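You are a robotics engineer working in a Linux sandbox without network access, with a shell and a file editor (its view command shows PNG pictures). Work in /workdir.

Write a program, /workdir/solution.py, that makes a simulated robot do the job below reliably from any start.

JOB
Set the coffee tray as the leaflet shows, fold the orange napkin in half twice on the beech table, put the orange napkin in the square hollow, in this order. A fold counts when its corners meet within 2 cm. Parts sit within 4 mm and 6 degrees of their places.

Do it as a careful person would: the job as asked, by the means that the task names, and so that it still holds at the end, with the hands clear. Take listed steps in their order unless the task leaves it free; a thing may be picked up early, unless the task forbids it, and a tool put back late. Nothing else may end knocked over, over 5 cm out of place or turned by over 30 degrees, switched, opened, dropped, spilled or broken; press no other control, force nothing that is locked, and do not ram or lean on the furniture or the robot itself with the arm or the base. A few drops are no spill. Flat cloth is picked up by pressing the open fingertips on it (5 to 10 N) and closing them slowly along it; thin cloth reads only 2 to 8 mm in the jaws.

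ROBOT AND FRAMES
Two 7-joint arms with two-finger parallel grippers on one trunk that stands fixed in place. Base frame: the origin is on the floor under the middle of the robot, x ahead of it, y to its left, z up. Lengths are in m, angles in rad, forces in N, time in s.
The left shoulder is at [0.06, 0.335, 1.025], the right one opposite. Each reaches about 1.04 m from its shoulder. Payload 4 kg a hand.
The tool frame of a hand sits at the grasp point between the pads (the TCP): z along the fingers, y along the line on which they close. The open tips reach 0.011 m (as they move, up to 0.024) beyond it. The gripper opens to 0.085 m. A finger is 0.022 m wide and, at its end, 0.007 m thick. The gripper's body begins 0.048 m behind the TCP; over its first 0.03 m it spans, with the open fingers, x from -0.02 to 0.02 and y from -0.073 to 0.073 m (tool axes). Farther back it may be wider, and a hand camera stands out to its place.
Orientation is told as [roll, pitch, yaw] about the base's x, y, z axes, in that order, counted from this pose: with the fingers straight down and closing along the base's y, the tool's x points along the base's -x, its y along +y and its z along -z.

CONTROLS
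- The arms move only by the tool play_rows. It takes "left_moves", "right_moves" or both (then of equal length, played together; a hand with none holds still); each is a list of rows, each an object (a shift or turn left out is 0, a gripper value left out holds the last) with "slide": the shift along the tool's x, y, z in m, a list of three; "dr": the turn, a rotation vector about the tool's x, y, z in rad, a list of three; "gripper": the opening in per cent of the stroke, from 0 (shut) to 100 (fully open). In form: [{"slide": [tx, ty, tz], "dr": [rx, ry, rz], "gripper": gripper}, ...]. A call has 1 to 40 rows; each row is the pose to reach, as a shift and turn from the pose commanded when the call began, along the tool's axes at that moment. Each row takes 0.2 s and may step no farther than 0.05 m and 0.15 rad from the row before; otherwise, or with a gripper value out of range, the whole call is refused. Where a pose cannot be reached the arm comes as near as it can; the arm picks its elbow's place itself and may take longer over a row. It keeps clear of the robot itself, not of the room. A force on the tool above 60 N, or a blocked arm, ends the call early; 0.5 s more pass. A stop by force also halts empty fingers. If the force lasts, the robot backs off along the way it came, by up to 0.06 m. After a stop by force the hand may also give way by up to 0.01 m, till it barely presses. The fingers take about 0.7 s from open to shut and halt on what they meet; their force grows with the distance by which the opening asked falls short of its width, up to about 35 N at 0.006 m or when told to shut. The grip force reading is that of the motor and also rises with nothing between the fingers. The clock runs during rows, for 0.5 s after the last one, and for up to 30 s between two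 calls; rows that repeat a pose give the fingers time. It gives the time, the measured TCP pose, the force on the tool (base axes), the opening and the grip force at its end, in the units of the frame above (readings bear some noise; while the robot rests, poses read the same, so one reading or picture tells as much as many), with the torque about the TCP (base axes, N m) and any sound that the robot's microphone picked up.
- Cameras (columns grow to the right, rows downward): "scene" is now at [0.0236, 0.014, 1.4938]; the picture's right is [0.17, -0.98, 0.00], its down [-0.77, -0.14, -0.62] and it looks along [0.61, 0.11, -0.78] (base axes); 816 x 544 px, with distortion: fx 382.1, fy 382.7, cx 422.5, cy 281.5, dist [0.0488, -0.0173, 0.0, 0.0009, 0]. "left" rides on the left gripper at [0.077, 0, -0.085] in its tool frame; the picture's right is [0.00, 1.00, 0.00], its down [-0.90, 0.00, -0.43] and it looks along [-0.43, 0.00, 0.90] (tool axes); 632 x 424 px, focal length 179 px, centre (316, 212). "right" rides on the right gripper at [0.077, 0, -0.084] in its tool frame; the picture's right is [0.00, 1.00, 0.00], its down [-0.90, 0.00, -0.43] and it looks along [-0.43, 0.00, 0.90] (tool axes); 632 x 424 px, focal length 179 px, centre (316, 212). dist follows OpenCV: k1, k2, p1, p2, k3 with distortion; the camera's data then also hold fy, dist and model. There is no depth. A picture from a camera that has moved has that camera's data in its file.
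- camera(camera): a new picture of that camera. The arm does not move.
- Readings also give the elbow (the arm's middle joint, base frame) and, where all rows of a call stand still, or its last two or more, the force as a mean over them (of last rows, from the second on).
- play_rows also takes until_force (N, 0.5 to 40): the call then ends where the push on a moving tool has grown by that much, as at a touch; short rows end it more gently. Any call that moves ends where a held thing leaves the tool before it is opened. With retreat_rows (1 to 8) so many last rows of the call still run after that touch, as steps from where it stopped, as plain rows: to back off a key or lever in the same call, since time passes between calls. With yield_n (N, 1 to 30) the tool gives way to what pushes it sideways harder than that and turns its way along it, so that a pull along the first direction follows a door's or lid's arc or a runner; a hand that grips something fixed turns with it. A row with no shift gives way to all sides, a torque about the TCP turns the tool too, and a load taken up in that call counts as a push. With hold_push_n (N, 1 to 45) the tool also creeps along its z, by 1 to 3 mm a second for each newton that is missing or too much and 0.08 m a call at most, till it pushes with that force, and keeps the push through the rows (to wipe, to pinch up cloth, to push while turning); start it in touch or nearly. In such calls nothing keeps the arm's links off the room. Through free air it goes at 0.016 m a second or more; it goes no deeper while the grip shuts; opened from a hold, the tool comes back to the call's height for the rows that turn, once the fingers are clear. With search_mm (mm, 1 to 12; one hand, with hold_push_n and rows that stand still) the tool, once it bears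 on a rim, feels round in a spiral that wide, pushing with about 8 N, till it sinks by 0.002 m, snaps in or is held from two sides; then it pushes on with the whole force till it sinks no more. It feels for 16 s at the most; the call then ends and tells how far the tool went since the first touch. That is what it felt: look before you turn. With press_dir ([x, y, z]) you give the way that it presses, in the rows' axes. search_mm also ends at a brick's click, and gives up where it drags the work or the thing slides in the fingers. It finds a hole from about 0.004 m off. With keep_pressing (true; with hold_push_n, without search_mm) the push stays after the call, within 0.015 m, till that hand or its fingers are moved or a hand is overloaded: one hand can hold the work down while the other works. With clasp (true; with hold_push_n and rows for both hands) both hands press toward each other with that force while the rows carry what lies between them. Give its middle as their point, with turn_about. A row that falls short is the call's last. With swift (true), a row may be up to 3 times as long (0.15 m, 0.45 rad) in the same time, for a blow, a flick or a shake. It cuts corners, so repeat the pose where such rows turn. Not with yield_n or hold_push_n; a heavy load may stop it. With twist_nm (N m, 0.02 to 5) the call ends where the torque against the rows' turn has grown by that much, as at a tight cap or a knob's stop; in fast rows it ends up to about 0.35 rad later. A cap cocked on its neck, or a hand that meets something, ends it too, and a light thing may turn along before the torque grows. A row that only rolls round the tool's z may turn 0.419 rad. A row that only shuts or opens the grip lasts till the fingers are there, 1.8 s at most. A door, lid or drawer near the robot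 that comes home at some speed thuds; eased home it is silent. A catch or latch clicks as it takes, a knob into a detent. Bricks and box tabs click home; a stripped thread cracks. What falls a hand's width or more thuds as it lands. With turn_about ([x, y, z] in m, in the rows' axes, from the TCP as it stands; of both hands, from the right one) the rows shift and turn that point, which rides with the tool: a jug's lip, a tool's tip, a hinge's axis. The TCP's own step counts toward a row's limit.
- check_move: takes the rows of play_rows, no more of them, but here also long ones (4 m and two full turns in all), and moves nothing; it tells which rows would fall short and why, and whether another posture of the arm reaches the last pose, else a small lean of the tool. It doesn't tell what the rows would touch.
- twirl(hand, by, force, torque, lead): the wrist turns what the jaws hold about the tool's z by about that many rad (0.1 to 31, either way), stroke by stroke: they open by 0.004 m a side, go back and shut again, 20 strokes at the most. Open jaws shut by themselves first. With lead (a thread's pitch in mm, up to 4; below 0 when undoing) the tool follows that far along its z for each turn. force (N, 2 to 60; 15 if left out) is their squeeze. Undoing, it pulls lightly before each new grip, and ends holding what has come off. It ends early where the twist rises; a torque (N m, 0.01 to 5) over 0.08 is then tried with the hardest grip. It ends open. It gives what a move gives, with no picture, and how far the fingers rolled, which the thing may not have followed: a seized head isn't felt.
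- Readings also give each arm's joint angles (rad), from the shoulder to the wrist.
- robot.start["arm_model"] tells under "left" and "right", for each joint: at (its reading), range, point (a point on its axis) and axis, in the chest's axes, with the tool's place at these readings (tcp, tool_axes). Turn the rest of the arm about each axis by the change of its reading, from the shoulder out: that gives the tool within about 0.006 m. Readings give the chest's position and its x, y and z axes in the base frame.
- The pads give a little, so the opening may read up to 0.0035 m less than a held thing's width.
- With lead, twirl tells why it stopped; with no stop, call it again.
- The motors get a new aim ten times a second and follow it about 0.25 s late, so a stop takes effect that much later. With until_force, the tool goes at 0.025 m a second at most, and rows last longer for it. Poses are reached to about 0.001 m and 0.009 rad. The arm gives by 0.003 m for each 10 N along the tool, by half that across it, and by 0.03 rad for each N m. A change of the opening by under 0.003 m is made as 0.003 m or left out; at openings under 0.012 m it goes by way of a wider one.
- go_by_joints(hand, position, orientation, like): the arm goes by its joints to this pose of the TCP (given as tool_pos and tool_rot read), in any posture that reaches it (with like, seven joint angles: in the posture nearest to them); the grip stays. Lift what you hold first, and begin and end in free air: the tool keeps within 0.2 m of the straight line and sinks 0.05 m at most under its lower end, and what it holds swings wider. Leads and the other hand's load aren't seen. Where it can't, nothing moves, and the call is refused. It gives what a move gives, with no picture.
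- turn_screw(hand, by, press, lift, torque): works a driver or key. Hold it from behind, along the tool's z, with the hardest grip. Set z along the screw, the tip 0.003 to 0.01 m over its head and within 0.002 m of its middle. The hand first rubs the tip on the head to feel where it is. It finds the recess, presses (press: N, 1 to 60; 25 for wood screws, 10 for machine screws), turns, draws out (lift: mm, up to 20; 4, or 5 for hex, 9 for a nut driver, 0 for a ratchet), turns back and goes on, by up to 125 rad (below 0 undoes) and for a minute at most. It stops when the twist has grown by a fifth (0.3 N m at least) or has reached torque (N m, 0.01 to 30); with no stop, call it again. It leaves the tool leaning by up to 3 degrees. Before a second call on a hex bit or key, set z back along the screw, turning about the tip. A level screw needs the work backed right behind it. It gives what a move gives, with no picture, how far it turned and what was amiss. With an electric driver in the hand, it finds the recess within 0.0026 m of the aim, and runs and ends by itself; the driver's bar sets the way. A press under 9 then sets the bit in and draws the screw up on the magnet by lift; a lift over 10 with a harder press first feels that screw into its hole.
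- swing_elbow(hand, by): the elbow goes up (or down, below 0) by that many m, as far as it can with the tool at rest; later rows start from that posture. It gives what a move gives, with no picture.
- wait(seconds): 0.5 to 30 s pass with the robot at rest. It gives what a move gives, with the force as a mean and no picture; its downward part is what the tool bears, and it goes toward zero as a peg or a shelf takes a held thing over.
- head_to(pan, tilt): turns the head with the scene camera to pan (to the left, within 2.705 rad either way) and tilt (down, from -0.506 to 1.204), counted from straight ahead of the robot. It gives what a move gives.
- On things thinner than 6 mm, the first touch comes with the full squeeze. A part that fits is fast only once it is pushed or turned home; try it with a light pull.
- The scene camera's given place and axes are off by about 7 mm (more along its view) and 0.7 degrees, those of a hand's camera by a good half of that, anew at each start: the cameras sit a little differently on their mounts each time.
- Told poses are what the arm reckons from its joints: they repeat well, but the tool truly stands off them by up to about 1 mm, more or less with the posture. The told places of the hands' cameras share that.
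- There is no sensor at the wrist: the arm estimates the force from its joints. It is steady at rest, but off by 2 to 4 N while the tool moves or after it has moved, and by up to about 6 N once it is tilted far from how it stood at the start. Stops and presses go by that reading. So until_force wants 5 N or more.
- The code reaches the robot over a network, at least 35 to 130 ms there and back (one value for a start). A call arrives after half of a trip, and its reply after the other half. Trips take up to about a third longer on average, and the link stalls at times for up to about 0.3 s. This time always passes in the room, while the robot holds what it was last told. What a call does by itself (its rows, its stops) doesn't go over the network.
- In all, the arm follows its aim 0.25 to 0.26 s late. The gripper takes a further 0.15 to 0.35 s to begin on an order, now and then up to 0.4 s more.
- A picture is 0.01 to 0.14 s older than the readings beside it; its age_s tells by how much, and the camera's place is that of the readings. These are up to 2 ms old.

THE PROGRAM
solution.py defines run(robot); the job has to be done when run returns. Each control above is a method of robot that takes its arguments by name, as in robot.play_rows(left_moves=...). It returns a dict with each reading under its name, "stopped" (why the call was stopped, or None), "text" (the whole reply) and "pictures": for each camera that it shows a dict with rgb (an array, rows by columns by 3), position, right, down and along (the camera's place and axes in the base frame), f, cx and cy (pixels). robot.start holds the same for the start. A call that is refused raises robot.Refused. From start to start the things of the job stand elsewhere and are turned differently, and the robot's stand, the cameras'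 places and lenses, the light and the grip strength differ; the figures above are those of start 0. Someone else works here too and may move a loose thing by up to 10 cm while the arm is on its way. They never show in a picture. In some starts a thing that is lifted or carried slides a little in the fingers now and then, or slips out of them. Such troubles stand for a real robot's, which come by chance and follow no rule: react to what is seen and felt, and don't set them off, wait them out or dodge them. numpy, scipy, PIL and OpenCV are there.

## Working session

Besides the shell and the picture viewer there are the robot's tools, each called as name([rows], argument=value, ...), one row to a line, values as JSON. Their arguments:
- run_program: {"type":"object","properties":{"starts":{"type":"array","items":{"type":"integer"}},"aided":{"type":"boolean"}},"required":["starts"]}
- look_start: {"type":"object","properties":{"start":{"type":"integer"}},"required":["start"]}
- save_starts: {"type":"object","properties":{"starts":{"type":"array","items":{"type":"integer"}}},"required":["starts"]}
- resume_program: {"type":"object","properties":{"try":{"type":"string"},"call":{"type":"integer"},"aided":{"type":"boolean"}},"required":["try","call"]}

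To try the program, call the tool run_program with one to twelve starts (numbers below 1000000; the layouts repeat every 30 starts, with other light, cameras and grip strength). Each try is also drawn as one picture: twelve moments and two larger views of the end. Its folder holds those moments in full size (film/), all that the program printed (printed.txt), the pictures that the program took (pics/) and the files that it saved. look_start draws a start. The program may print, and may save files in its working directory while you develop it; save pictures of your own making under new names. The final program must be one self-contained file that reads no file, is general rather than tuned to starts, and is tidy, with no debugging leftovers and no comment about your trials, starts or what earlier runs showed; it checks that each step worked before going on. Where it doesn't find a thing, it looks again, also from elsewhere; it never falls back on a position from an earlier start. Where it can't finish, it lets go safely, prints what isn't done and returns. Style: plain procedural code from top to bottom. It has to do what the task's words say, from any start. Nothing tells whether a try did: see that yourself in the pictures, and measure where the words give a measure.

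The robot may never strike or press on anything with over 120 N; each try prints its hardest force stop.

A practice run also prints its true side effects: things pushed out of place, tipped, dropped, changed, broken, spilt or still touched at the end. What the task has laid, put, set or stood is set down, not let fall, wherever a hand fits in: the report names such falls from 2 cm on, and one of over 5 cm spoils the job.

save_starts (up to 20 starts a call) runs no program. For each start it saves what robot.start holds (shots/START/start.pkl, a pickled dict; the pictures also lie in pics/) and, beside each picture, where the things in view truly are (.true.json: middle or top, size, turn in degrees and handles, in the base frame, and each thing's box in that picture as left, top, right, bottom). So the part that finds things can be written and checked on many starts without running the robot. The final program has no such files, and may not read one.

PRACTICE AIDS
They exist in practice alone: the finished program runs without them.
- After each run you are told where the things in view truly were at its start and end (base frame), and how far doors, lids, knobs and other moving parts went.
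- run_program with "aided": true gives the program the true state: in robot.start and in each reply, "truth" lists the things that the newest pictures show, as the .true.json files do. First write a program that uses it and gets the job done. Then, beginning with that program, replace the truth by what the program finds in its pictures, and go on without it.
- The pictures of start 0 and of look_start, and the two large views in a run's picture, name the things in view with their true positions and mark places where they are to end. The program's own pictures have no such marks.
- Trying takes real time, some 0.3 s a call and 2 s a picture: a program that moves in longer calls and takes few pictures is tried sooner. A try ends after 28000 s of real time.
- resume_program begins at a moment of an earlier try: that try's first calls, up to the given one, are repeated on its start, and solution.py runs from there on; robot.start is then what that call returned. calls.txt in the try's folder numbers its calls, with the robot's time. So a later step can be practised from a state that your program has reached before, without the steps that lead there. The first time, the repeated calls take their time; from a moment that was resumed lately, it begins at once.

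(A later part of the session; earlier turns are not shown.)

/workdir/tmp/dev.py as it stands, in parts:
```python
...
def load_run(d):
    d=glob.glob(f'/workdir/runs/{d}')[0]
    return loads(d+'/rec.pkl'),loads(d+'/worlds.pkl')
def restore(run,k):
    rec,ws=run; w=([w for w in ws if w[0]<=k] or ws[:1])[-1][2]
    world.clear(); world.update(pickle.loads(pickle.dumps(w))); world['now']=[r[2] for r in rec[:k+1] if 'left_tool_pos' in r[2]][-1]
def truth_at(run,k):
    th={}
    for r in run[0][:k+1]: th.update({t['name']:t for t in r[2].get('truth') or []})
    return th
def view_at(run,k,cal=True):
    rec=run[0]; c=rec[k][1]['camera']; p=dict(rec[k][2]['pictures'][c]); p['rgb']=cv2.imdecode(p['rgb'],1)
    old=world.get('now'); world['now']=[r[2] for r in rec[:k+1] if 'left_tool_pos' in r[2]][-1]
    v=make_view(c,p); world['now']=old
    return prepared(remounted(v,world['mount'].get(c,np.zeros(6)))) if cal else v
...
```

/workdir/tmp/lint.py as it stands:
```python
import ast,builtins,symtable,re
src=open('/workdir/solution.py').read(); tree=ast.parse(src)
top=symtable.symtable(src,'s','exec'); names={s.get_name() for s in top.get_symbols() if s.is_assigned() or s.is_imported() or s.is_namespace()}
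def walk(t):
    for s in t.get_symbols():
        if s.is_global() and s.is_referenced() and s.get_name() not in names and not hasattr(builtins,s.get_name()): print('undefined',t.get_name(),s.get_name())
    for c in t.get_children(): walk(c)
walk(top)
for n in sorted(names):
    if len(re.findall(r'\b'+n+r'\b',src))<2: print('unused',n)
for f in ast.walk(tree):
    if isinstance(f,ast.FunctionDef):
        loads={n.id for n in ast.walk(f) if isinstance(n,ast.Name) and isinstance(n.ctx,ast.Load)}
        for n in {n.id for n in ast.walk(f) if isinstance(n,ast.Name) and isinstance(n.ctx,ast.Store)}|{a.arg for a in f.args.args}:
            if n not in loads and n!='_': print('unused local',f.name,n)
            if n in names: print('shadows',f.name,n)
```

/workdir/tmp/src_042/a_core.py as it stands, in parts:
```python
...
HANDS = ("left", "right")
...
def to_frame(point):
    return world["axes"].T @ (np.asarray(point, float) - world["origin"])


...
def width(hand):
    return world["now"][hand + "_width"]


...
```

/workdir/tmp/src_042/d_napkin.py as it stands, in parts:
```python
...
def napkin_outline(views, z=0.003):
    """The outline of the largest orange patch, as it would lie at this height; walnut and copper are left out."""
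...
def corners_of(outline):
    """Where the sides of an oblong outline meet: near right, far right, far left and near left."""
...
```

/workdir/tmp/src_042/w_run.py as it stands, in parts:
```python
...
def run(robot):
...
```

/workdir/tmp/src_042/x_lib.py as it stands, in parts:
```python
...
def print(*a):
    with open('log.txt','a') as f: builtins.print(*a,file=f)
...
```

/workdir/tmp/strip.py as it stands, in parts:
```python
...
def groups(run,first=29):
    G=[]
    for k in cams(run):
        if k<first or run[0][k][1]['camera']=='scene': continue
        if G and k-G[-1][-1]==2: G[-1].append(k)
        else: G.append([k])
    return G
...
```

View /workdir/tmp/a.jpg

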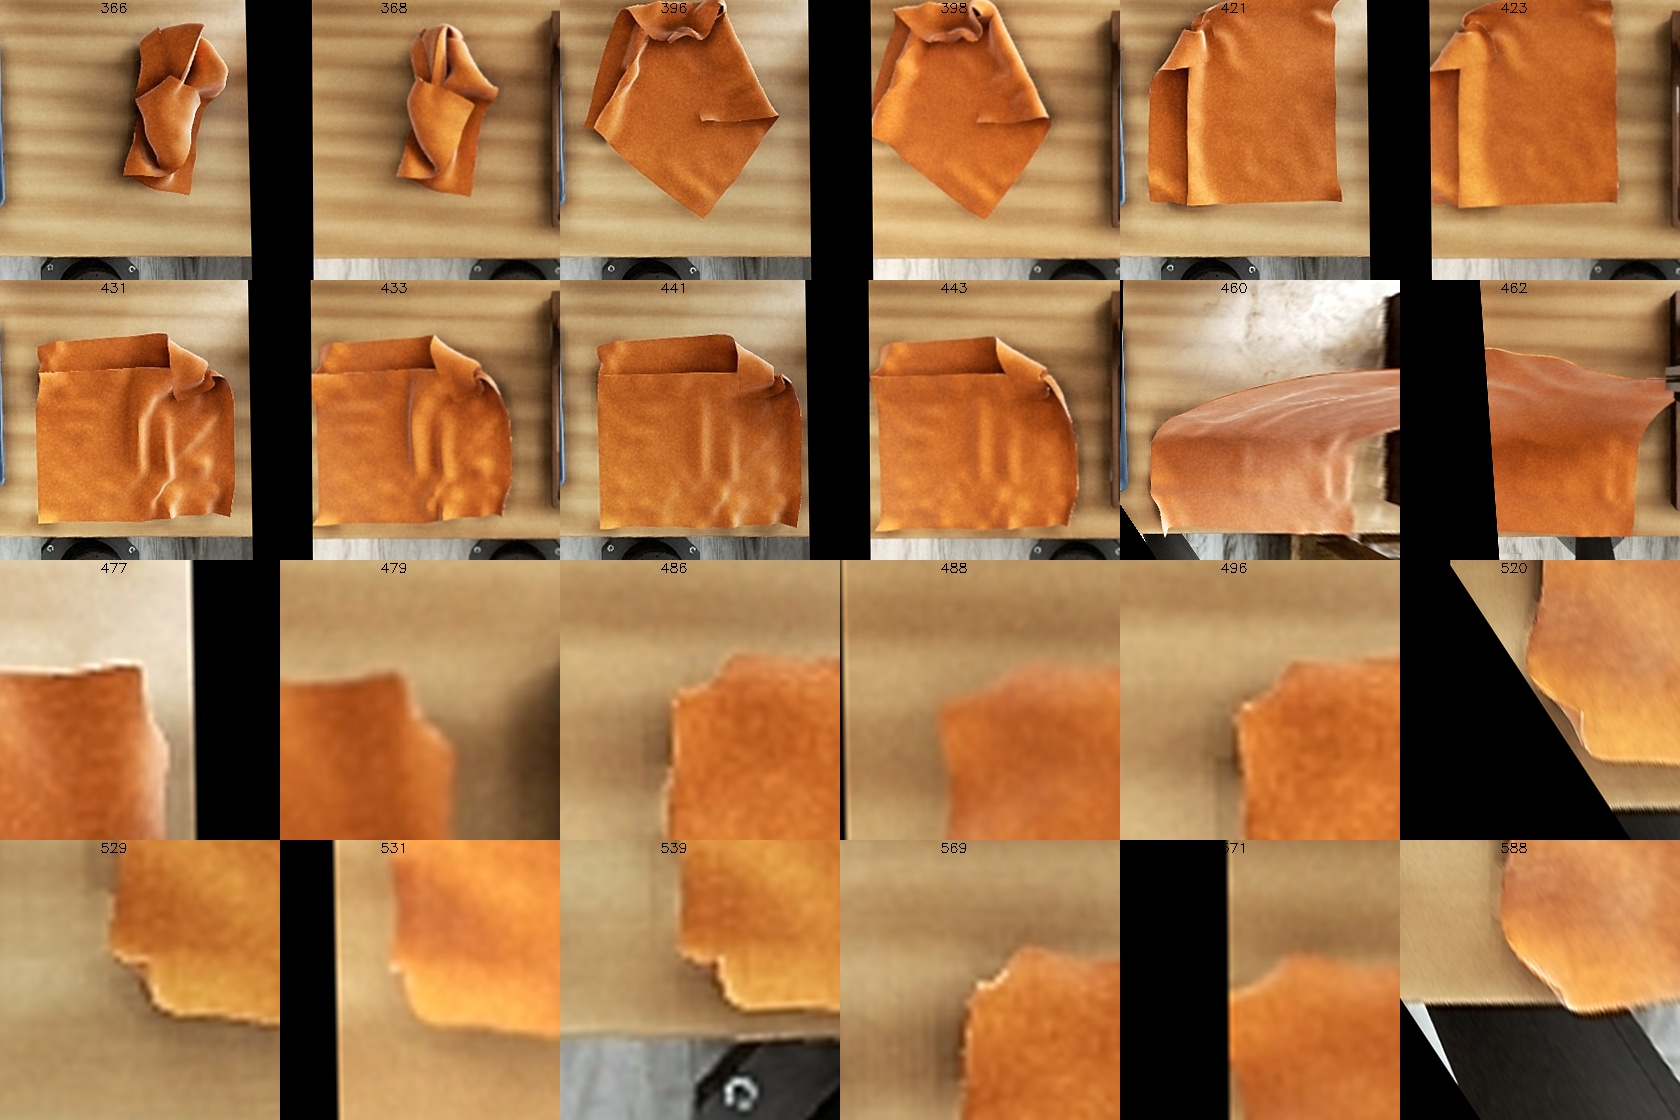

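```bash
cd /workdir && cat > tmp/ears.py <<'E'
exec(open('/workdir/tmp/strip.py').read().split("if __name__")[0])
OUT=[]
for d in sorted(sum([glob.glob(f'runs/{n}_start*') for n in sys.argv[2:]],[])):
    try: run=load_run(d[5:])
    except Exception: continue
    ks=[k for k,f,w in run[1] if f in('lift_by_tip','lift_by_edge','fold_in_half')]
    if not ks: continue
    for g in groups(run):
        if len(g)!=2 or g[0]<ks[0]: continue
        restore(run,g[-1])
        if min(width(h) for h in HANDS)<0.03 or max(width(h) for h in HANDS)>0.05: continue
        t=truth_at(run,g[-1]).get('orange napkin')
        if not t or t['lies_open']<0.75: continue
        V=[view_at(run,k) for k in g]; o=napkin_outline(V); C=corners_of(o); T=np.array([to_frame(c) for c in t['own_corners']])
        D=np.linalg.norm((T[:,None]-C)[...,:2],axis=-1)
        OUT.append((d[5:],g,o,T,D.argmin(1),D.min(1),cKDTree(o).query(C)[0][D.argmin(1)],t['lies_open']))
pickle.dump(OUT,open(sys.argv[1],'wb'))
E
python3 tmp/ears.py tmp/e1.pkl 036 037 039 & python3 tmp/ears.py tmp/e2.pkl 035 038 041; wait
cat > tmp/q.py <<'E'
import pickle,numpy as np
O=pickle.load(open('tmp/e1.pkl','rb'))+pickle.load(open('tmp/e2.pkl','rb')); O.sort(key=lambda o:o[0]); last=None
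bad={o[0] for o in O if o[5].max()>0.015}
print(len({o[0] for o in O}),len(O))
for d,g,o,T,idx,dist,lack,op in O:
    if d not in bad: continue
    if d!=last: print(); print(d,end=':')
    last=d
    print(' #%d'%g[0],*['%d%s%d/%dz%d'%(i,['nr','fr','fl','nl'][idx[i]],1000*dist[i],1000*lack[i],1000*T[i,2]) for i in range(4) if dist[i]>0.012],end=';')
E
python3 tmp/q.py
```

```text
bash: 15764 Killed                     python3 tmp/ears.py tmp/e2.pkl 035 038 041
Traceback (most recent call last):
  File "/workdir/tmp/q.py", line 2, in <module>
    O=pickle.load(open('tmp/e1.pkl','rb'))+pickle.load(open('tmp/e2.pkl','rb')); O.sort(key=lambda o:o[0]); last=None
                                                       ~~~~^^^^^^^^^^^^^^^^^^^
FileNotFoundError: [Errno 2] No such file or directory: 'tmp/e2.pkl'
```

```bash
cd /workdir && free -m | head -2; df -h . | tail -1; du -sh runs/035* runs/038* | sort -h | tail -3; for n in 035 038 041; do python3 tmp/ears.py tmp/e_$n.pkl $n; done; sed -i "s/pickle.load(open('tmp\/e2.pkl','rb'))/sum([pickle.load(open(f'tmp\/e_{n}.pkl','rb')) for n in ('035','038','041')],[])/" tmp/q.py; python3 tmp/q.py
```

```text
               total        used        free      shared  buff/cache   available
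Mem:            3984         365        2330          13        1517        3619
/dev/vda        252G   43G   39G  53% /
73M	runs/038_start1
78M	runs/038_start14
87M	runs/038_start0
45 200

036_start0: #124 0fl46/4z12 1nl12/6z15; #169 2fr13/4z13; #193 0fl24/5z17 1fr32/7z32; #217 2fr12/4z11 3fl17/16z14; #226 3fl16/16z15;
036_start1: #98 3fl23/12z12; #126 1fr54/14z7; #135 1fr54/15z6; #348 1nr18/8z26 2fr46/0z24 3fl16/15z19; #372 1fr22/3z1 2nr54/1z3;
036_start10: #103 0nl30/5z4 1fl16/7z12; #127 0fl48/13z14 1nl13/12z7 3fr41/9z2; #151 1fl24/14z17; #175 3fr13/18z9; #199 1fl14/12z7; #208 1fl14/15z7;
036_start11: #282 0fl44/3z10 3fr32/10z18; #306; #315 3nr21/9z1; #333 3nr15/5z1;
036_start14: #128 0fl85/22z2; #243 1nl12/11z13 2fl14/0z36; #267 0fr14/2z3 1fl29/6z29; #276 0fr14/3z2 1fl27/5z29;
036_start19: #103 0nl18/6z1 1fl45/4z22 2fr29/17z19; #131 3fr31/7z5; #159 0nl14/2z1 2fr31/2z2; #183 0fl23/11z26 3fr31/5z14; #207 1fl62/14z15; #216 1fl63/17z15;
036_start22: #145 3fr17/8z12; #154 3fr16/10z12;
036_start26: #103 0nl51/4z1 1fl19/2z3; #131 0fl65/16z14 1nl29/2z12 3fr20/4z19; #179 0fl52/12z14 1nl28/4z10; #227 0fl53/7z15 1nl26/3z13; #251 0nl44/2z1 1fl23/3z3; #275 0fl49/6z16 1nl25/2z10; #299 0nl44/3z1 1fl40/6z18 2fr35/7z19; #323 0fl58/10z13 1nl24/4z13; #347 0nl35/8z6 1fl42/8z18 2fr35/6z17;
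036_start5: #83 0fr16/2z4 1fl22/4z8; #92 0fr15/4z4 1fl21/3z8;
036_start6: #76 0fl38/5z11 3nl43/3z1; #100 0nl38/6z2 2fr23/4z2 3fl52/10z2; #128 0fl43/5z1 3nl42/2z1; #152 0nl42/4z6 3fl38/3z28; #200 0nl45/4z7 3fl45/2z16; #224 0fl41/5z2 3nl45/3z1; #248 0nl46/4z6 3fl46/3z16; #272 0fl39/5z1 3nl46/4z1; #296 2fr13/2z14 3fl65/18z1; #305 3fl63/15z1;
038_start0: #103; #170 1nr18/13z20; #237; #304 1nl15/12z20 3fr13/11z1; #328 1fl26/17z20 2fr15/3z11; #337 1fl27/16z20 2fr16/3z11; #364 1nl15/15z1;
038_start1: #80 0fr35/8z24 3fl34/9z6; #89 0fr33/7z25 3fl33/12z6;
038_start10: #145 0fr59/6z2 3fl57/2z5; #154 0fr58/5z2 3fl58/2z5; #313; #322;
038_start11: #79 0fr16/2z2 1fl30/4z11; #88 0fr15/1z2 1fl31/5z11; #273 3fl20/15z23; #282 3fl19/16z23;
038_start14: #141 3fl66/15z1; #150 3fl62/13z9; #174 2nl12/5z-41 3fl60/16z9; #183 2nl12/8z-25 3fl63/15z9; #207 3fl61/15z9; #269; #278; #302 2nl14/3z-42; #311 2nl16/7z-24; #320; #329; #345; #412;
038_start19: #101 2nl14/4z1; #110 2nr14/3z1; #136 0nl12/3z1 1fl13/5z12; #145 0fl21/4z1; #154 0fl18/4z1; #185; #194;
038_start22: #296 2fl19/8z38 3fr19/11z19; #305 3fr19/12z19;
038_start26: #79 1fl45/8z14; #88 1fl14/11z1; #97; #286 1nl30/3z12 2fl76/8z1; #295 1nr28/3z11 2nl70/5z2; #304 1nr30/4z11 2nl72/6z4; #339 1fr49/4z14 2fl14/9z1;
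038_start5: #146 1fl33/2z1 2fr38/9z1; #155 1fl29/4z1; #182; #191 1fl14/13z1 2nl37/9z1; #200 1fl18/13z1 2nl33/15z1; #209 1fl19/14z1 2nl36/14z1; #297 0fl33/9z13; #321 1fl13/5z18; #330; #357;
038_start6: #129; #138; #312 0fl64/6z1 1nl12/3z1 3fr17/17z20; #321 0nl65/7z1 3fl18/18z21; #330 0nl66/8z1 3fl18/19z21;
038_start8: #79 1fl22/5z24 2nl79/3z5; #147; #156;
039_start12: #516 2fl22/5z12 3fr79/20z3; #525 2fl24/3z10 3fr83/24z3;
039_start16: #447 1nl25/17z21; #471 1fl22/2z24; #480 1fl21/2z24;
039_start18: #393 1fr12/6z14 2fl108/25z2; #402 2fl104/24z2;
039_start2: #389 0fr13/5z4 1fl13/9z16 3nr13/10z1; #413 2fl16/5z14; #422;
039_start21: #393 0fr37/4z1 3nr44/5z1; #402 0nr45/7z1 3nl46/6z1; #411 0nr44/4z1 3nl44/5z1; #440 0fr39/3z10 3fl43/3z3; #449 0fr40/4z10 3fl42/4z3;
039_start4: #590; #614 1fr17/3z3; #623 1fr15/4z3;
039_start7: #400 2fr61/5z1;
039_start9: #427 0nr60/6z9 3fr47/5z4; #436 0nl60/4z10 3nr46/5z3; #445 0nl60/3z10 3nr45/5z3; #474 0fl47/3z1 3fr40/5z1; #483 0fr49/3z1 3nr30/3z1; #492 0fr51/4z1 1fl12/12z22 3nr33/4z1; #501 0fr52/3z1 1fl12/11z23 3nr35/3z1; #510 0fr52/3z1 1fl13/11z23 3nr34/2z1; #539 0nr44/4z8 3fr41/2z2; #548 0fr49/3z7 3fl42/2z2; #557 0fl43/4z7 3nl40/1z2; #586 0nl43/5z1 3fl39/2z1; #595 0nr43/4z1 3nl44/3z1; #624 0fr51/3z6 3fl48/2z2; #648 1fr28/3z8 2fl22/5z12; #657 1fr29/3z8 2fl23/5z12;
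041_start20: #367 0fr82/9z1 3nr53/4z1; #376 0fl56/3z1 3fr57/2z1;
041_start25: #441 3fr100/18z4; #450 3fr97/15z3; #484; #493;
041_start27: #425 1fr63/6z6; #449 3fl14/7z15; #458 3fl12/8z15;
041_start28: #483 0fr58/10z5 1nr15/5z1 3fl57/3z2; #492 0fr56/8z5 1nr13/5z1 3fl57/3z2; #526; #535;
041_start29: #411 1fr12/7z31 2fl59/2z2; #420 2fl59/3z2;
041_start31: #147 0nl70/5z1 1fl34/4z16; #177 0nr73/3z1 1nl37/4z16; #186 0nr45/5z1 1nl41/2z14; #195 0nr42/4z1 1nl40/2z13; #223 0fr50/5z10 1fl39/5z2; #232 0fr49/6z10 1fl39/3z2;
041_start35: #476 0nl79/8z1 3fl44/7z1; #523 0fr77/7z6 3fl52/9z6;
041_start38: #386 1fr49/13z2; #395 1fr48/12z2;
041_start40: #145 0fr84/7z4 1nr19/17z20 3fl41/7z12; #154 0fr81/9z3 1nr19/16z20 3fl39/6z12; #181 1fr22/13z1;
041_start43: #238 0fr66/10z4 3fl43/9z8; #279; #288;
041_start49: #441 0nr43/6z2; #450 0fr48/5z1 3fl12/6z3;
```

```bash
cd /workdir && cmp solution.py tmp/final_042.py && echo same && wc -l solution.py && python3 tmp/lint.py; ls runs | tail -14; cat tmp/res.sh
```

```text
same
1855 solution.py
shadows tinted name
shadows tint_map name
shadows tray_outline name
shadows find_tray name
shadows seat name
shadows part_outline section
shadows part_outline name
shadows part_middle name
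shadows part_middle section
shadows part_surface name
shadows part_surface section
shadows resting name
shadows blob_score name
shadows settle_part name
shadows likely_spots name
shadows find_part name
shadows find_fallen name
shadows take_stock name
shadows search_for name
shadows hold_of name
shadows obstacles name
shadows grasp name
shadows put_position name
shadows plan_carry name
shadows plan_righting name
shadows relay_spot name
shadows has_slid name
shadows pick name
shadows carry name
shadows see_tray name
shadows see_seat name
shadows aim_for name
shadows put_in_seat name
shadows see_seated name
shadows is_home name
shadows plan_move name
shadows set_part name
shadows check_again name
shadows set_tray name
shadows napkin_outline name
shadows run name
041_start43
041_start49
042_start100
042_start101
042_start102
042_start103
042_start104
042_start105
042_start106
042_start107
042_start108
042_start109
042_start110
042_start111
for d in $(ls -d runs/$1_start${2:-*} | sort -V); do echo "== ${d#runs/}"; awk '/^ *#[0-9]+/{match($0,/#[0-9]+/); k=substr($0,RSTART,RLENGTH)} /> lift_by_tip/{m=m "1"} /> lift_by_edge/{m=m "2"} /> fold_in_half/{match($0,/>, -?[0-9]/); m=m "q" substr($0,RSTART+3,RLENGTH-3)} /RESULT slid/{m=m "s"; next} /RESULT before/{next} /< clamp  False/{m=m "X"} /> draw_out/{m=m "d"} /RESULT|Error/{print k, m, $0; m=""}' $d/log.txt | sed 's/  *RESULT//; s/, /,/g; s/: division by zero//; s/1d/1/g; s/2d/2/g' | cut -c1-150; done
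```

```bash
cd /workdir && for d in runs/042_start*; do echo "== $d"; ls $d | tr '\n' ' '; echo; cat $d/printed.txt | head -20; done
```

```text
== runs/042_start100
calls.txt film film.png pics printed.txt solution.py 
Done: setting the coffee tray
Done: folding the napkin twice
Done: putting the napkin in the square hollow
== runs/042_start101
calls.txt film film.png pics printed.txt solution.py 
Done: setting the coffee tray
Done: folding the napkin twice
Done: putting the napkin in the square hollow
== runs/042_start102
calls.txt film film.png pics printed.txt solution.py 
Done: setting the coffee tray
Done: folding the napkin twice
Done: putting the napkin in the square hollow
== runs/042_start103
calls.txt film film.png pics printed.txt solution.py 
Done: setting the coffee tray
Done: folding the napkin twice
Done: putting the napkin in the square hollow
== runs/042_start104
calls.txt film film.png pics printed.txt solution.py 
Done: setting the coffee tray
Done: folding the napkin twice
Done: putting the napkin in the square hollow
== runs/042_start105
calls.txt film film.png pics printed.txt solution.py 
Done: setting the coffee tray
Done: folding the napkin twice
Done: putting the napkin in the square hollow
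== runs/042_start106
calls.txt film film.png pics printed.txt solution.py 
Done: setting the coffee tray
Done: folding the napkin twice
Done: putting the napkin in the square hollow
== runs/042_start107
calls.txt film film.png pics printed.txt solution.py 
Done: setting the coffee tray
Done: folding the napkin twice
Done: putting the napkin in the square hollow
== runs/042_start108
calls.txt film film.png mount.pkl pics printed.txt solution.py 
Done: setting the coffee tray
Done: folding the napkin twice
Done: putting the napkin in the square hollow
== runs/042_start109
calls.txt film film.png pics printed.txt solution.py 
Done: setting the coffee tray
Done: folding the napkin twice
Done: putting the napkin in the square hollow
== runs/042_start110
calls.txt film film.png pics printed.txt solution.py 
Done: setting the coffee tray
Done: folding the napkin twice
Done: putting the napkin in the square hollow
== runs/042_start111
calls.txt film film.png pics printed.txt solution.py 
Done: setting the coffee tray
Done: folding the napkin twice
Done: putting the napkin in the square hollow
```

```bash
cd /workdir && head -30 runs/042_start100/calls.txt; for d in runs/042_start*; do echo "$d $(wc -l < $d/calls.txt) $(tail -1 $d/calls.txt)"; done; cat runs/042_start*/calls.txt | sed 's/^[0-9 .:s]*//' | cut -c1-60 | sed 's/[0-9.]\+/N/g' | sort | uniq -c | sort -rn | head -30
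```

```text
1 1.1 s head_to
2 2.1 s wait
3 2.2 s camera
4 5.3 s play_rows
5 6.3 s wait
6 6.4 s camera
7 7.4 s wait
8 7.5 s camera
9 10.6 s play_rows
10 11.7 s wait
11 11.7 s camera
12 12.8 s wait
13 12.9 s camera
14 15.2 s play_rows
15 16.3 s wait
16 16.4 s camera
17 17.4 s wait
18 17.5 s camera
19 19.7 s play_rows
20 20.7 s wait
21 20.8 s camera
22 21.9 s wait
23 21.9 s camera
24 24.1 s play_rows
25 25.2 s wait
26 25.2 s camera
27 26.3 s wait
28 26.4 s camera
29 34.7 s play_rows
30 36.3 s play_rows
runs/042_start100 630 630 1105.5 s go_by_joints
runs/042_start101 609 609 1100.5 s go_by_joints
runs/042_start102 581 581 1062.8 s go_by_joints
runs/042_start103 563 563 1027.4 s go_by_joints
runs/042_start104 519 519 918.7 s go_by_joints
runs/042_start105 514 514 917.1 s go_by_joints
runs/042_start106 558 558 1002.6 s go_by_joints
runs/042_start107 666 666 1270.4 s go_by_joints
runs/042_start108 632 632 1190.1 s go_by_joints
runs/042_start109 589 589 1049.5 s go_by_joints
runs/042_start110 526 526 910.6 s go_by_joints
runs/042_start111 576 576 1137.9 s go_by_joints
   4044 play_rows
   1395 wait
   1371 camera
    141 go_by_joints
     12 head_to
```

```bash
cd /workdir && cat src/d_napkin.py | head -420
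```

```text
# ---------------------------------------------------------------- handling cloth

NAPKIN_SIDE = 0.29
PINCH_OPENING = 0.04
EDGE_OPENING = 0.055
AHEAD, LEFTWARD = LEVEL[:2]
INWARD = {"left": -np.pi / 2, "right": np.pi / 2}
ELBOW_OUT_JOINTS = [0.0, 0.8, -0.7, 1.6, 0.3, 1.0, 0.9]


def heading_of(vector):
    return np.arctan2(vector[1], vector[0])


def lane_sides():
    """The y of the left and the right side of the free lane between the trays."""
    return (placed(world["blue tray"], rectangle(BLUE_TRAY_SIZE)[0])[:, 1].min(),
            placed(world["tray"], rectangle(TRAY_SIZE)[0])[:, 1].max())


def in_lane(x, y, z):
    """A point with its y counted from the middle of the lane."""
    return np.array([x, y + np.mean(lane_sides()), z])


def fingertips(hand):
    position, axes = pose(hand)
    return position + tip_length(0.0) * axes[:, 2]


def holding():
    return [hand for hand in HANDS if 0.0003 < width(hand) < 0.012]


def tip_pose(hand, tip, axes):
    """The pose that has the shut fingertips at this point, leaning as much more as the reach needs."""
    hinge = direction(bearing(hand, tip) - np.pi / 2)
    for angle in sorted(np.arange(-20, 45) * 0.03, key=abs):
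        leaned = turn(angle * hinge) @ axes
        position = tip - tip_length(0.0) * leaned[:, 2] + 0.011 * abs(leaned[2, 0]) * UP
        if reaches(hand, position, leaned):
            break
    cloud = around(position, obstacles())
    while clearance(position, leaned, PINCH_OPENING, cloud[cloud[:, 2] > 0.02], 0.02) < 0.015:
        position = position + 0.005 * UP
    return position, leaned


def untwist(hand):
    """Give an arm whose wrist has flipped or wound itself up a fresh posture."""
    joints, (position, axes) = world["now"][hand + "_joint angles"], pose(hand)
    if position[2] > 0.075 and (joints[5] < 0 or abs(joints[4]) > 2.9 or abs(joints[6]) > 2.9):
        take_posture(hand, at_height(position, max(position[2], 0.2)), axes, ELBOW_OUT_JOINTS)


def lead(ways, axes, speed):
    """Lead the fingertips through their lists of points. Tells whether they got there and still hold cloth."""
    move({hand: [tip_pose(hand, tip, turned) for tip, turned in zip(ways[hand], axes[hand])] for hand in ways}, speed)
    return not hindered() and all(hand in holding() for hand in ways)


def tilt_for(span):
    """How far the hands lean apart so that their cameras have room when their tips are this far apart."""
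    return np.interp(span, [0.08, 0.22], [0.7, 0.3])


def pinch_pose(hand, spot, heading, tilt, others):
    """A pose with both fingertips level on the spot, as near to this heading and tilt as reach and room allow."""
    cloud, choices = around(spot, obstacles()), []
    cloud = cloud[cloud[:, 2] > spot[2] + 0.001]
    body = np.vstack([grid(*np.linspace(*box, 4).T).reshape(-1, 3) for box in gripper_boxes(PINCH_OPENING)])
    bodies = np.vstack([np.zeros((0, 3))] + [placed(other, body) for other in others])
    for twist, lean in itertools.product(np.arange(-1.8, 1.9, 0.1), np.arange(0.0, 0.75, 0.1)):
        axes = tool_axes(heading + twist, lean)
        position = spot - tip_length(0.0) * axes[:, 2] + (0.003 + 0.011 * abs(axes[2, 0])) * UP
        if (reaches(hand, position, axes) and reaches(hand, position + 0.07 * UP, axes)
                and clearance(position, axes, PINCH_OPENING, bodies, 0.03) > 0.025):
            room = clearance(position, axes, PINCH_OPENING, cloud, 0.008)
            if room > 0.002:
                choices.append(((position, axes), 300 * room - abs(twist) - 8 * (lean - tilt) ** 2))
    return best_of(choices)[0]


def plan_pinch(spots, headings, tilt=0.3):
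    """Poses for pinching at these spots at once, or None."""
    poses = {}
    for hand in sorted(spots, key=lambda hand: -np.linalg.norm(spots[hand] - shoulder(hand))):
        spot = at_height(spots[hand], ground_height(spots[hand]))
        poses[hand] = pinch_pose(hand, spot, headings[hand], tilt, list(poses.values()))
        if poses[hand] is None:
            return None
    return poses


def pinch(poses, openings=(0.04, 0.044, 0.048)):
    """Press the open fingertips on the cloth, shut them slowly and lift a little. Tells whether all hold cloth."""
    if not poses:
        return False
    hands = list(poses)
    if len(hands) == 1:
        make_room(hands[0], in_lane(0.2, -0.1 * SIDE[hands[0]], 0.0))
    move({hand: [(pose(hand)[0], axes), (position + 0.07 * UP, axes)] for hand, (position, axes) in poses.items()},
         opening=openings[0])
    for opening in openings:
        if opening != openings[0]:
            grip(hands, [opening])
        move({hand: [poses[hand]] for hand in hands}, 0.12)
        grip(hands, opening * np.array([1, 1, 1, 0.8, 0.6, 0.4, 0.2, 0]), hold_push_n=7)
        move({hand: [(pose(hand)[0] + z * UP, pose(hand)[1]) for z in (0.002, 0.003, 0.003, 0.004, 0.018)]
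              for hand in hands}, 0.05, opening=0.0)
        hands = [hand for hand in hands if not 0.001 < width(hand) < 0.007]
        if not hands:
            return True
    release(poses)
    return False


def release(hands, sweep=0.0):
    """Let go, brush the pinched ridge over by so much, and rise."""
    gap = 0.02 if sweep else PINCH_OPENING
    grip(hands, [gap / 2, gap])
    if sweep:
        stroke = np.array([sweep + gap / 2, 0.0, -0.003])
        ends = {hand: tip_pose(hand, fingertips(hand) + stroke, pose(hand)[1]) for hand in hands}
        move({hand: [(position + (gap / 2 + 0.007) * abs(axes[2, 1]) * UP, axes)]
              for hand, (position, axes) in ends.items()}, 0.1)
    shift(hands, 0.06 * UP, speed=0.1, opening=PINCH_OPENING)


def stance():
    """For the hands that hold cloth: their axes when they stand side by side, and how far apart they are."""
    hands = holding()
    if len(hands) < 2:
        return {hand: tool_axes(0.7 * INWARD[hand], 0.3) for hand in hands}, 0.06
    span = np.linalg.norm(fingertips("left") - fingertips("right"))
    return {hand: tool_axes(INWARD[hand], tilt_for(span)) for hand in hands}, span


def abreast(axes, span, *stations):
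    """Lead the hands side by side through these places (x, z) of the lane."""
    return lead({hand: [in_lane(x, 0.01 + span / 2 * SIDE[hand], z) for x, z in stations] for hand in axes},
                {hand: [axes[hand]] * len(stations) for hand in axes}, 0.17)


def stretch(span):
    """Move the hands apart till the cloth between them is taut. Gives the span at which it is just slack."""
    more = max(0.275 - span, 0.002) / 2
    move({hand: [(pose(hand)[0] + more * SIDE[hand] * LEFTWARD, pose(hand)[1])] for hand in HANDS},
         0.02, until_force=6)
    grip(HANDS, [0.0])
    return np.linalg.norm(fingertips("left") - fingertips("right")) - 0.012


def comb(axes, span):
    """Let the napkin hang, draw it over the table's edge till it all lies on top, and bring it down."""
    if not abreast(axes, span - 0.015, (0.1, 0.2), (0.05, 0.32)):
        return False
    if len(axes) == 2:
        span = stretch(span - 0.015)
        axes = {hand: tool_axes(INWARD[hand], tilt_for(span)) for hand in HANDS}
    top, x = np.hypot(NAPKIN_SIDE, NAPKIN_SIDE - span) + 0.02, 0.2
    held = len(holding()) == len(axes) and abreast(axes, span, (0.04, top), (-0.07, top), (-0.07, 0.12))
    while held and x < 0.45:
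        held = abreast(axes, span, (min(x, 0.31), 0.12 + max(x - 0.31, 0.0)))
        front = napkin_outline([look(holding()[0])])[:, 0].min() if held else 0.0
        if front > 0.025:
            break
        x += 0.06 if front < 0.005 else 0.04 - front
    return held and abreast(axes, span, (min(x + 0.05, 0.32), 0.008))


def draw_out():
    """Lay the held napkin out in the lane; go on with one hand if the other loses it or can't follow."""
    for _ in range(3):
        if hindered() and len(holding()) == 2:
            grip(hindered()[:1], [PINCH_OPENING])
        axes, span = stance()
        if not axes:
            break
        shift([hand for hand in HANDS if pose(hand)[0][2] < 0.12] or axes, 0.08 * UP)
        if len(axes) == 1:
            for hand in HANDS:
                untwist(hand)
                if hand not in axes:
                    move({hand: route(hand, *rest_pose(hand))}, opening=PINCH_OPENING)
        if comb(axes, span):
            return release(axes, 0.05 * (len(axes) == 2))
    for hand in holding():
        lead({hand: [in_lane(0.2, 0.0, 0.25), in_lane(0.2, 0.0, 0.02)]}, {hand: [pose(hand)[1]] * 2}, 0.17)
    release(HANDS)


# ---------------------------------------------------------------- seeing cloth

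def napkin_outline(views, z=0.003):
    """The outline of the largest orange patch, as it would lie at this height; walnut and copper are left out."""
    points = table_grid(0.0015, z)
    mask = np.where(outside_by(world["tray"], TRAY_SIZE, points) < 0.003, tint_map(views, "napkin on tray", points),
                    np.max([tint_map(views, name, points) for name in ("napkin", "sheen", "glare")], 0)) > 0.5
    on_tray = (points - world["tray"][0]) @ world["tray"][1]
    mask &= (on_tray[..., 0] < 0.06) | (on_tray[..., 1] > TRAY_SIZE[1] / 2)
    mask = cv2.morphologyEx(mask.astype(np.uint8), cv2.MORPH_OPEN, np.ones((3, 3)))
    mask = cv2.morphologyEx(mask, cv2.MORPH_CLOSE, cv2.getStructuringElement(cv2.MORPH_ELLIPSE, (11, 11)))
    contours = cv2.findContours(mask, cv2.RETR_EXTERNAL, cv2.CHAIN_APPROX_NONE)[0]
    columns, rows = max(contours, key=cv2.contourArea, default=np.zeros((1, 1, 2), int))[:, 0].T
    return points[rows, columns] * [1, 1, 0]


def see_napkin():
    """Raise both hands to where their cameras see the whole lane, and give the napkin's outline."""
    poses = {hand: tip_pose(hand, in_lane(0.15, 0.19 * SIDE[hand], 0.19), tool_axes(INWARD[hand], 0.35))
             for hand in HANDS}
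    for _ in range(3):
        for hand in HANDS:
            untwist(hand)
        move({hand: route(hand, *poses[hand]) for hand in HANDS}, opening=PINCH_OPENING)
        if not hindered():
            break
    return napkin_outline([look(hand) for hand in HANDS])


def find_napkin():
    """The napkin's outline, looked for in the lane and then all over the table; None if it is nowhere."""
    outline = see_napkin()
    for x, y in ((0.15, 0.35), (0.35, 0.2), (0.35, 0.45)):
        if area_share(outline) < 0.05:
            outline = napkin_outline([look_at(np.array([x, y * SIDE[hand], 0.0]), 0.35, hand) for hand in HANDS])
    return outline if area_share(outline) >= 0.05 else None


def area_share(outline):
    return cv2.contourArea(outline[:, :2].astype(np.float32)) / NAPKIN_SIDE ** 2


def just_inside(outline, point):
    """A spot on the cloth beside this point of its outline, clear of the table's edge."""
    contour = outline[:, :2].astype(np.float32)
    ways = [way for way in ring(36) if cv2.pointPolygonTest(contour, (point + 0.025 * way)[:2], False) > 0]
    return np.maximum(point + 0.024 * unit(sum(ways, np.zeros(3))), [0.04, -1.0, 0.0])


def corners_of(outline):
    """Where the sides of an oblong outline meet: near right, far right, far left and near left."""
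    angle = np.radians((cv2.minAreaRect(outline[:, :2].astype(np.float32))[2] + 45) % 90 - 45)
    corners = []
    for quarter in (-2, -1, 0, 1):
        sides = np.array([direction(angle + (quarter + step) * np.pi / 2) for step in (0, 1)])
        tip = outline[(outline @ sides.sum(0)).argmax()]
        corners.append((outline[np.linalg.norm(outline - tip, axis=1) < 0.03] @ sides.T).max(0) @ sides)
    return np.array(corners)


def sides_of(outline):
    """The lengths of an oblong outline's near, right, far and left side."""
    corners = corners_of(outline)
    return np.linalg.norm(corners - np.roll(corners, 1, 0), axis=1)


def extent_of(outline):
    """The length and the width of the smallest rectangle round the outline."""
    return np.sort(cv2.minAreaRect(outline[:, :2].astype(np.float32))[1])[::-1]


def is_oblong(outline):
    return area_share(outline) > max(0.8 * extent_of(outline).prod() / NAPKIN_SIDE ** 2, 0.15)


def bluntness_of(outline):
    """For the near, right, far and left side of an oblong outline: how much its blunter corner lacks."""
    lacks = cKDTree(outline).query(corners_of(outline))[0]
    return np.maximum(lacks, np.roll(lacks, 1))


def best_side(outline, choices):
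    """Of these quarter turns, the one that brings the best side of an oblong outline to the front, if any is fit."""
    sides, blunt = sides_of(outline), bluntness_of(outline)
    world["score"] = sides, blunt, area_share(outline)
    if area_share(outline) < 0.38 or not is_oblong(outline):
        return None
    merits = sides + 0.05 * is_whole(sides) - 0.03 * (blunt > 0.009)
    fit = (sides > 0.14) & (sides < 0.32) & (blunt < np.where(is_whole(sides), 0.018, 0.009))
    return best_of((quarters, merits[-quarters] - 0.025 * abs(quarters)) for quarters in choices if fit[-quarters])[0]


def is_whole(length):
    return abs(length - NAPKIN_SIDE - 0.004) < 0.012


def likely_edges(outline):
    """Pairs of points that may lie on one edge of the napkin, the likeliest first: tips with a straight run between."""
    points = outline[::4]
    arms = [unit(np.roll(points, step, 0) - points) for step in (-4, 4)]
    angle = np.arctan2(np.cross(*arms)[:, 2], (arms[0] * arms[1]).sum(1)) % (2 * np.pi)
    bunched = np.clip(points[:, 0] - points[:, 0].max() + 0.07, 0.0, None)
    worth = 0.1 * np.clip(np.pi - angle, -0.5, 1.5) - 0.5 * points[:, 0] - 1.5 * bunched
    choices = []
    for first, count in itertools.product(range(len(points)), range(12, len(points) // 2)):
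        arc = np.arange(first, first + count) % len(points)
        ends = points[arc[[0, -1]]]
        chord = np.linalg.norm(ends[1] - ends[0])
        if 0.1 < chord < NAPKIN_SIDE + 0.02:
            bend = np.abs(np.cross(points[arc] - ends[0], unit(ends[1] - ends[0]))).max()
            choices.append((ends, 0.6 * chord + worth[arc[[0, -1]]].sum() - 2.5 * bend))
    edges = []
    while choices and len(edges) < 3:
        edges.append(best_of(choices)[0])
        choices = [choice for choice in choices if np.abs(choice[0] - edges[-1]).max() > 0.03]
    return edges


# ---------------------------------------------------------------- opening the napkin

def lift_by_tip(outline):
    """Hang the napkin from the tip that points at the robot, and lay it down again."""
    spot = just_inside(outline, outline[outline[:, 0].argmin()])
    hand = nearer_hand(spot)
    if pinch(plan_pinch({hand: spot}, {hand: 0.5 * INWARD[hand]})):
        draw_out()


def lift_by_edge(outline):
    """Hang the napkin from what looks like an edge, and lay it down more open than it was."""
    for edge in likely_edges(outline):
        spots = sorted((just_inside(outline, end) for end in edge),
                       key=lambda spot: -spot[1] - 0.2 * spot[0] * np.sign(edge[:, 1].mean()))
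        across = spots[0] - spots[1]
        skew = np.clip(heading_of(across) - np.pi / 2, -0.6, 0.6)
        poses = plan_pinch(dict(zip(HANDS, spots)), {hand: INWARD[hand] + skew for hand in HANDS},
                           tilt_for(max(across[1], abs(across[0]) - 0.08)))
        if poses:
            return pinch(poses) and draw_out()
    lift_by_tip(outline)


# ---------------------------------------------------------------- holding the napkin by a side

# How far a side sticks out over the table's edge when it is gripped there, after no, one and two folds.
BITES = [0.019, 0.023, 0.026]
# The fingers point this far to the left then; only so do both wrists have room before the trunk.
LEANS = {"left": -0.75, "right": 0.1}
INSETS = {"left": 0.022, "right": 0.012}
EDGE_JOINTS = {"left": [-1.3, 1.2, -0.6, 2.0, -0.8, 0.7, 0.6], "right": [1.4, 1.0, 0.2, 1.7, 1.3, 0.6, -1.0]}


def edge_axes(lean, pitch=1.35):
    """Tool axes that close across the table's edge; the fingers point to the left by lean and ahead by pitch."""
    return turn(-pitch * LEFTWARD) @ tool_axes(np.pi / 2, lean)


def edge_pose(axes, x, y, z, opening=EDGE_OPENING):
    """The pose that has the front of the lower finger's pad here."""
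    across = axes[:, 1] * np.sign(axes[2, 1])
    return [x - 0.011 * abs(axes[0, 0]), y, z] + opening / 2 * across - tip_length(opening) * axes[:, 2], axes


def way_down(hand, y):
    """The poses through which a hand comes down before the table's edge."""
    lean = LEANS[hand]
    return [*(edge_pose(edge_axes(1.35 * lean, 0.9), -0.042, y, z) for z in (0.13, 0.04)),
            edge_pose(edge_axes(1.15 * lean, 1.1 - 0.27 * lean), -0.042, y, -0.034)]


def reach_under(hand, y):
    """Bring the lower finger up along the table's edge, so that it bears whatever sticks out there."""
    down = way_down(hand, y)
    take_posture(hand, *down[0], EDGE_JOINTS[hand])
    move({hand: down}, opening=EDGE_OPENING)
    if not hindered():
        way = (-0.0005, -0.032), (-0.0005, -0.024), (-0.005, -0.012), (-0.0005, -0.006)
        move({hand: [edge_pose(edge_axes(LEANS[hand]), x, y, z) for x, z in way]}, 0.06)
    return not hindered()


def clamp(hand):
    """Bring the upper finger down on all the layers that the lower one bears. Tells whether it holds them."""
    axes = pose(hand)[1]
    start = edge_pose(axes, 0.0, 0.0, 0.0)[0]
    play({hand: [{"slide": ((edge_pose(axes, 0.0, 0.0, 0.008, opening)[0] - start) @ axes).tolist(),
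                  "gripper": 100 * opening / STROKE} for opening in np.linspace(EDGE_OPENING, 0.0, 11)[1:]]})
    return hand in holding()


def slide_napkin(left, right, depth, goal, hands=HANDS[:1]):
    """Press on the napkin so far from the side between these corners, and slide that side's middle to the goal."""
    ahead = np.cross(unit(left - right), UP)
    pivot, angle = (left + right) / 2 + depth * ahead, -heading_of(ahead)
    by, opening = goal + depth * AHEAD - pivot, 0.078 if len(hands) == 1 else 0.014
    shares = np.r_[np.zeros(5), np.linspace(0, 1, min(int(np.linalg.norm(by) / 0.008 + abs(angle) / 0.05) + 2, 34)), 1]
    # The napkin turns as far from the table's edge as its way allows, so that no corner drops over it.
    gone = np.clip(shares * (1 + abs(angle)) - abs(angle) * (by[0] < 0), 0.0, 1.0)
    middles = pivot + np.outer(gone, by) + np.outer(0.016 * abs(angle) * np.sin(np.pi * shares), AHEAD)
    poses, rows = {}, {}
    for hand in hands:
        arm = 0.1 * (len(hands) - 1) * SIDE[hand]
        way = middles + [arm * direction(np.pi / 2 + (share - 0.5) * angle) for share in shares]
        farthest = max(way, key=lambda spot: np.linalg.norm(spot - shoulder(hand)))
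        axes = within_reach(hand, farthest + 0.08 * UP, tool_axes(-angle / 2, 0.0))
        height = 0.006 + (opening / 2 + 0.007) * abs(axes[2, 1]) + 0.011 * abs(axes[2, 0])
        poses[hand] = way[0] + height * UP - tip_length(opening) * axes[:, 2], axes
        rows[hand] = [{"slide": ((spot - way[0]) @ axes).tolist(), "dr": [0.0, 0.0, -share * angle]}
                      for spot, share in zip(way, shares)]
    move({hand: [(position + 0.04 * UP, axes)] for hand, (position, axes) in poses.items()}, opening=opening)
    move({hand: [poses[hand]] for hand in hands}, 0.08)
    play(rows, hold_push_n=10)
    shift(hands, 0.08 * UP, speed=0.12)


def pull_onto_table(outline):
    """Slide a flat napkin that hangs over the table's edge back till all of it shows. Gives its outline."""
    for _ in range(3):
        if outline[:, 0].min() > 0.002 or not is_oblong(outline):
            break
        right, _, _, left = corners_of(outline)
        slide_napkin(left, right, 0.65 * outline[:, 0].max(), (left + right) / 2 + 0.05 * AHEAD,
                     HANDS if np.linalg.norm(left - right) > 0.24 else HANDS[:1])
        outline = see_napkin()
    return outline
```

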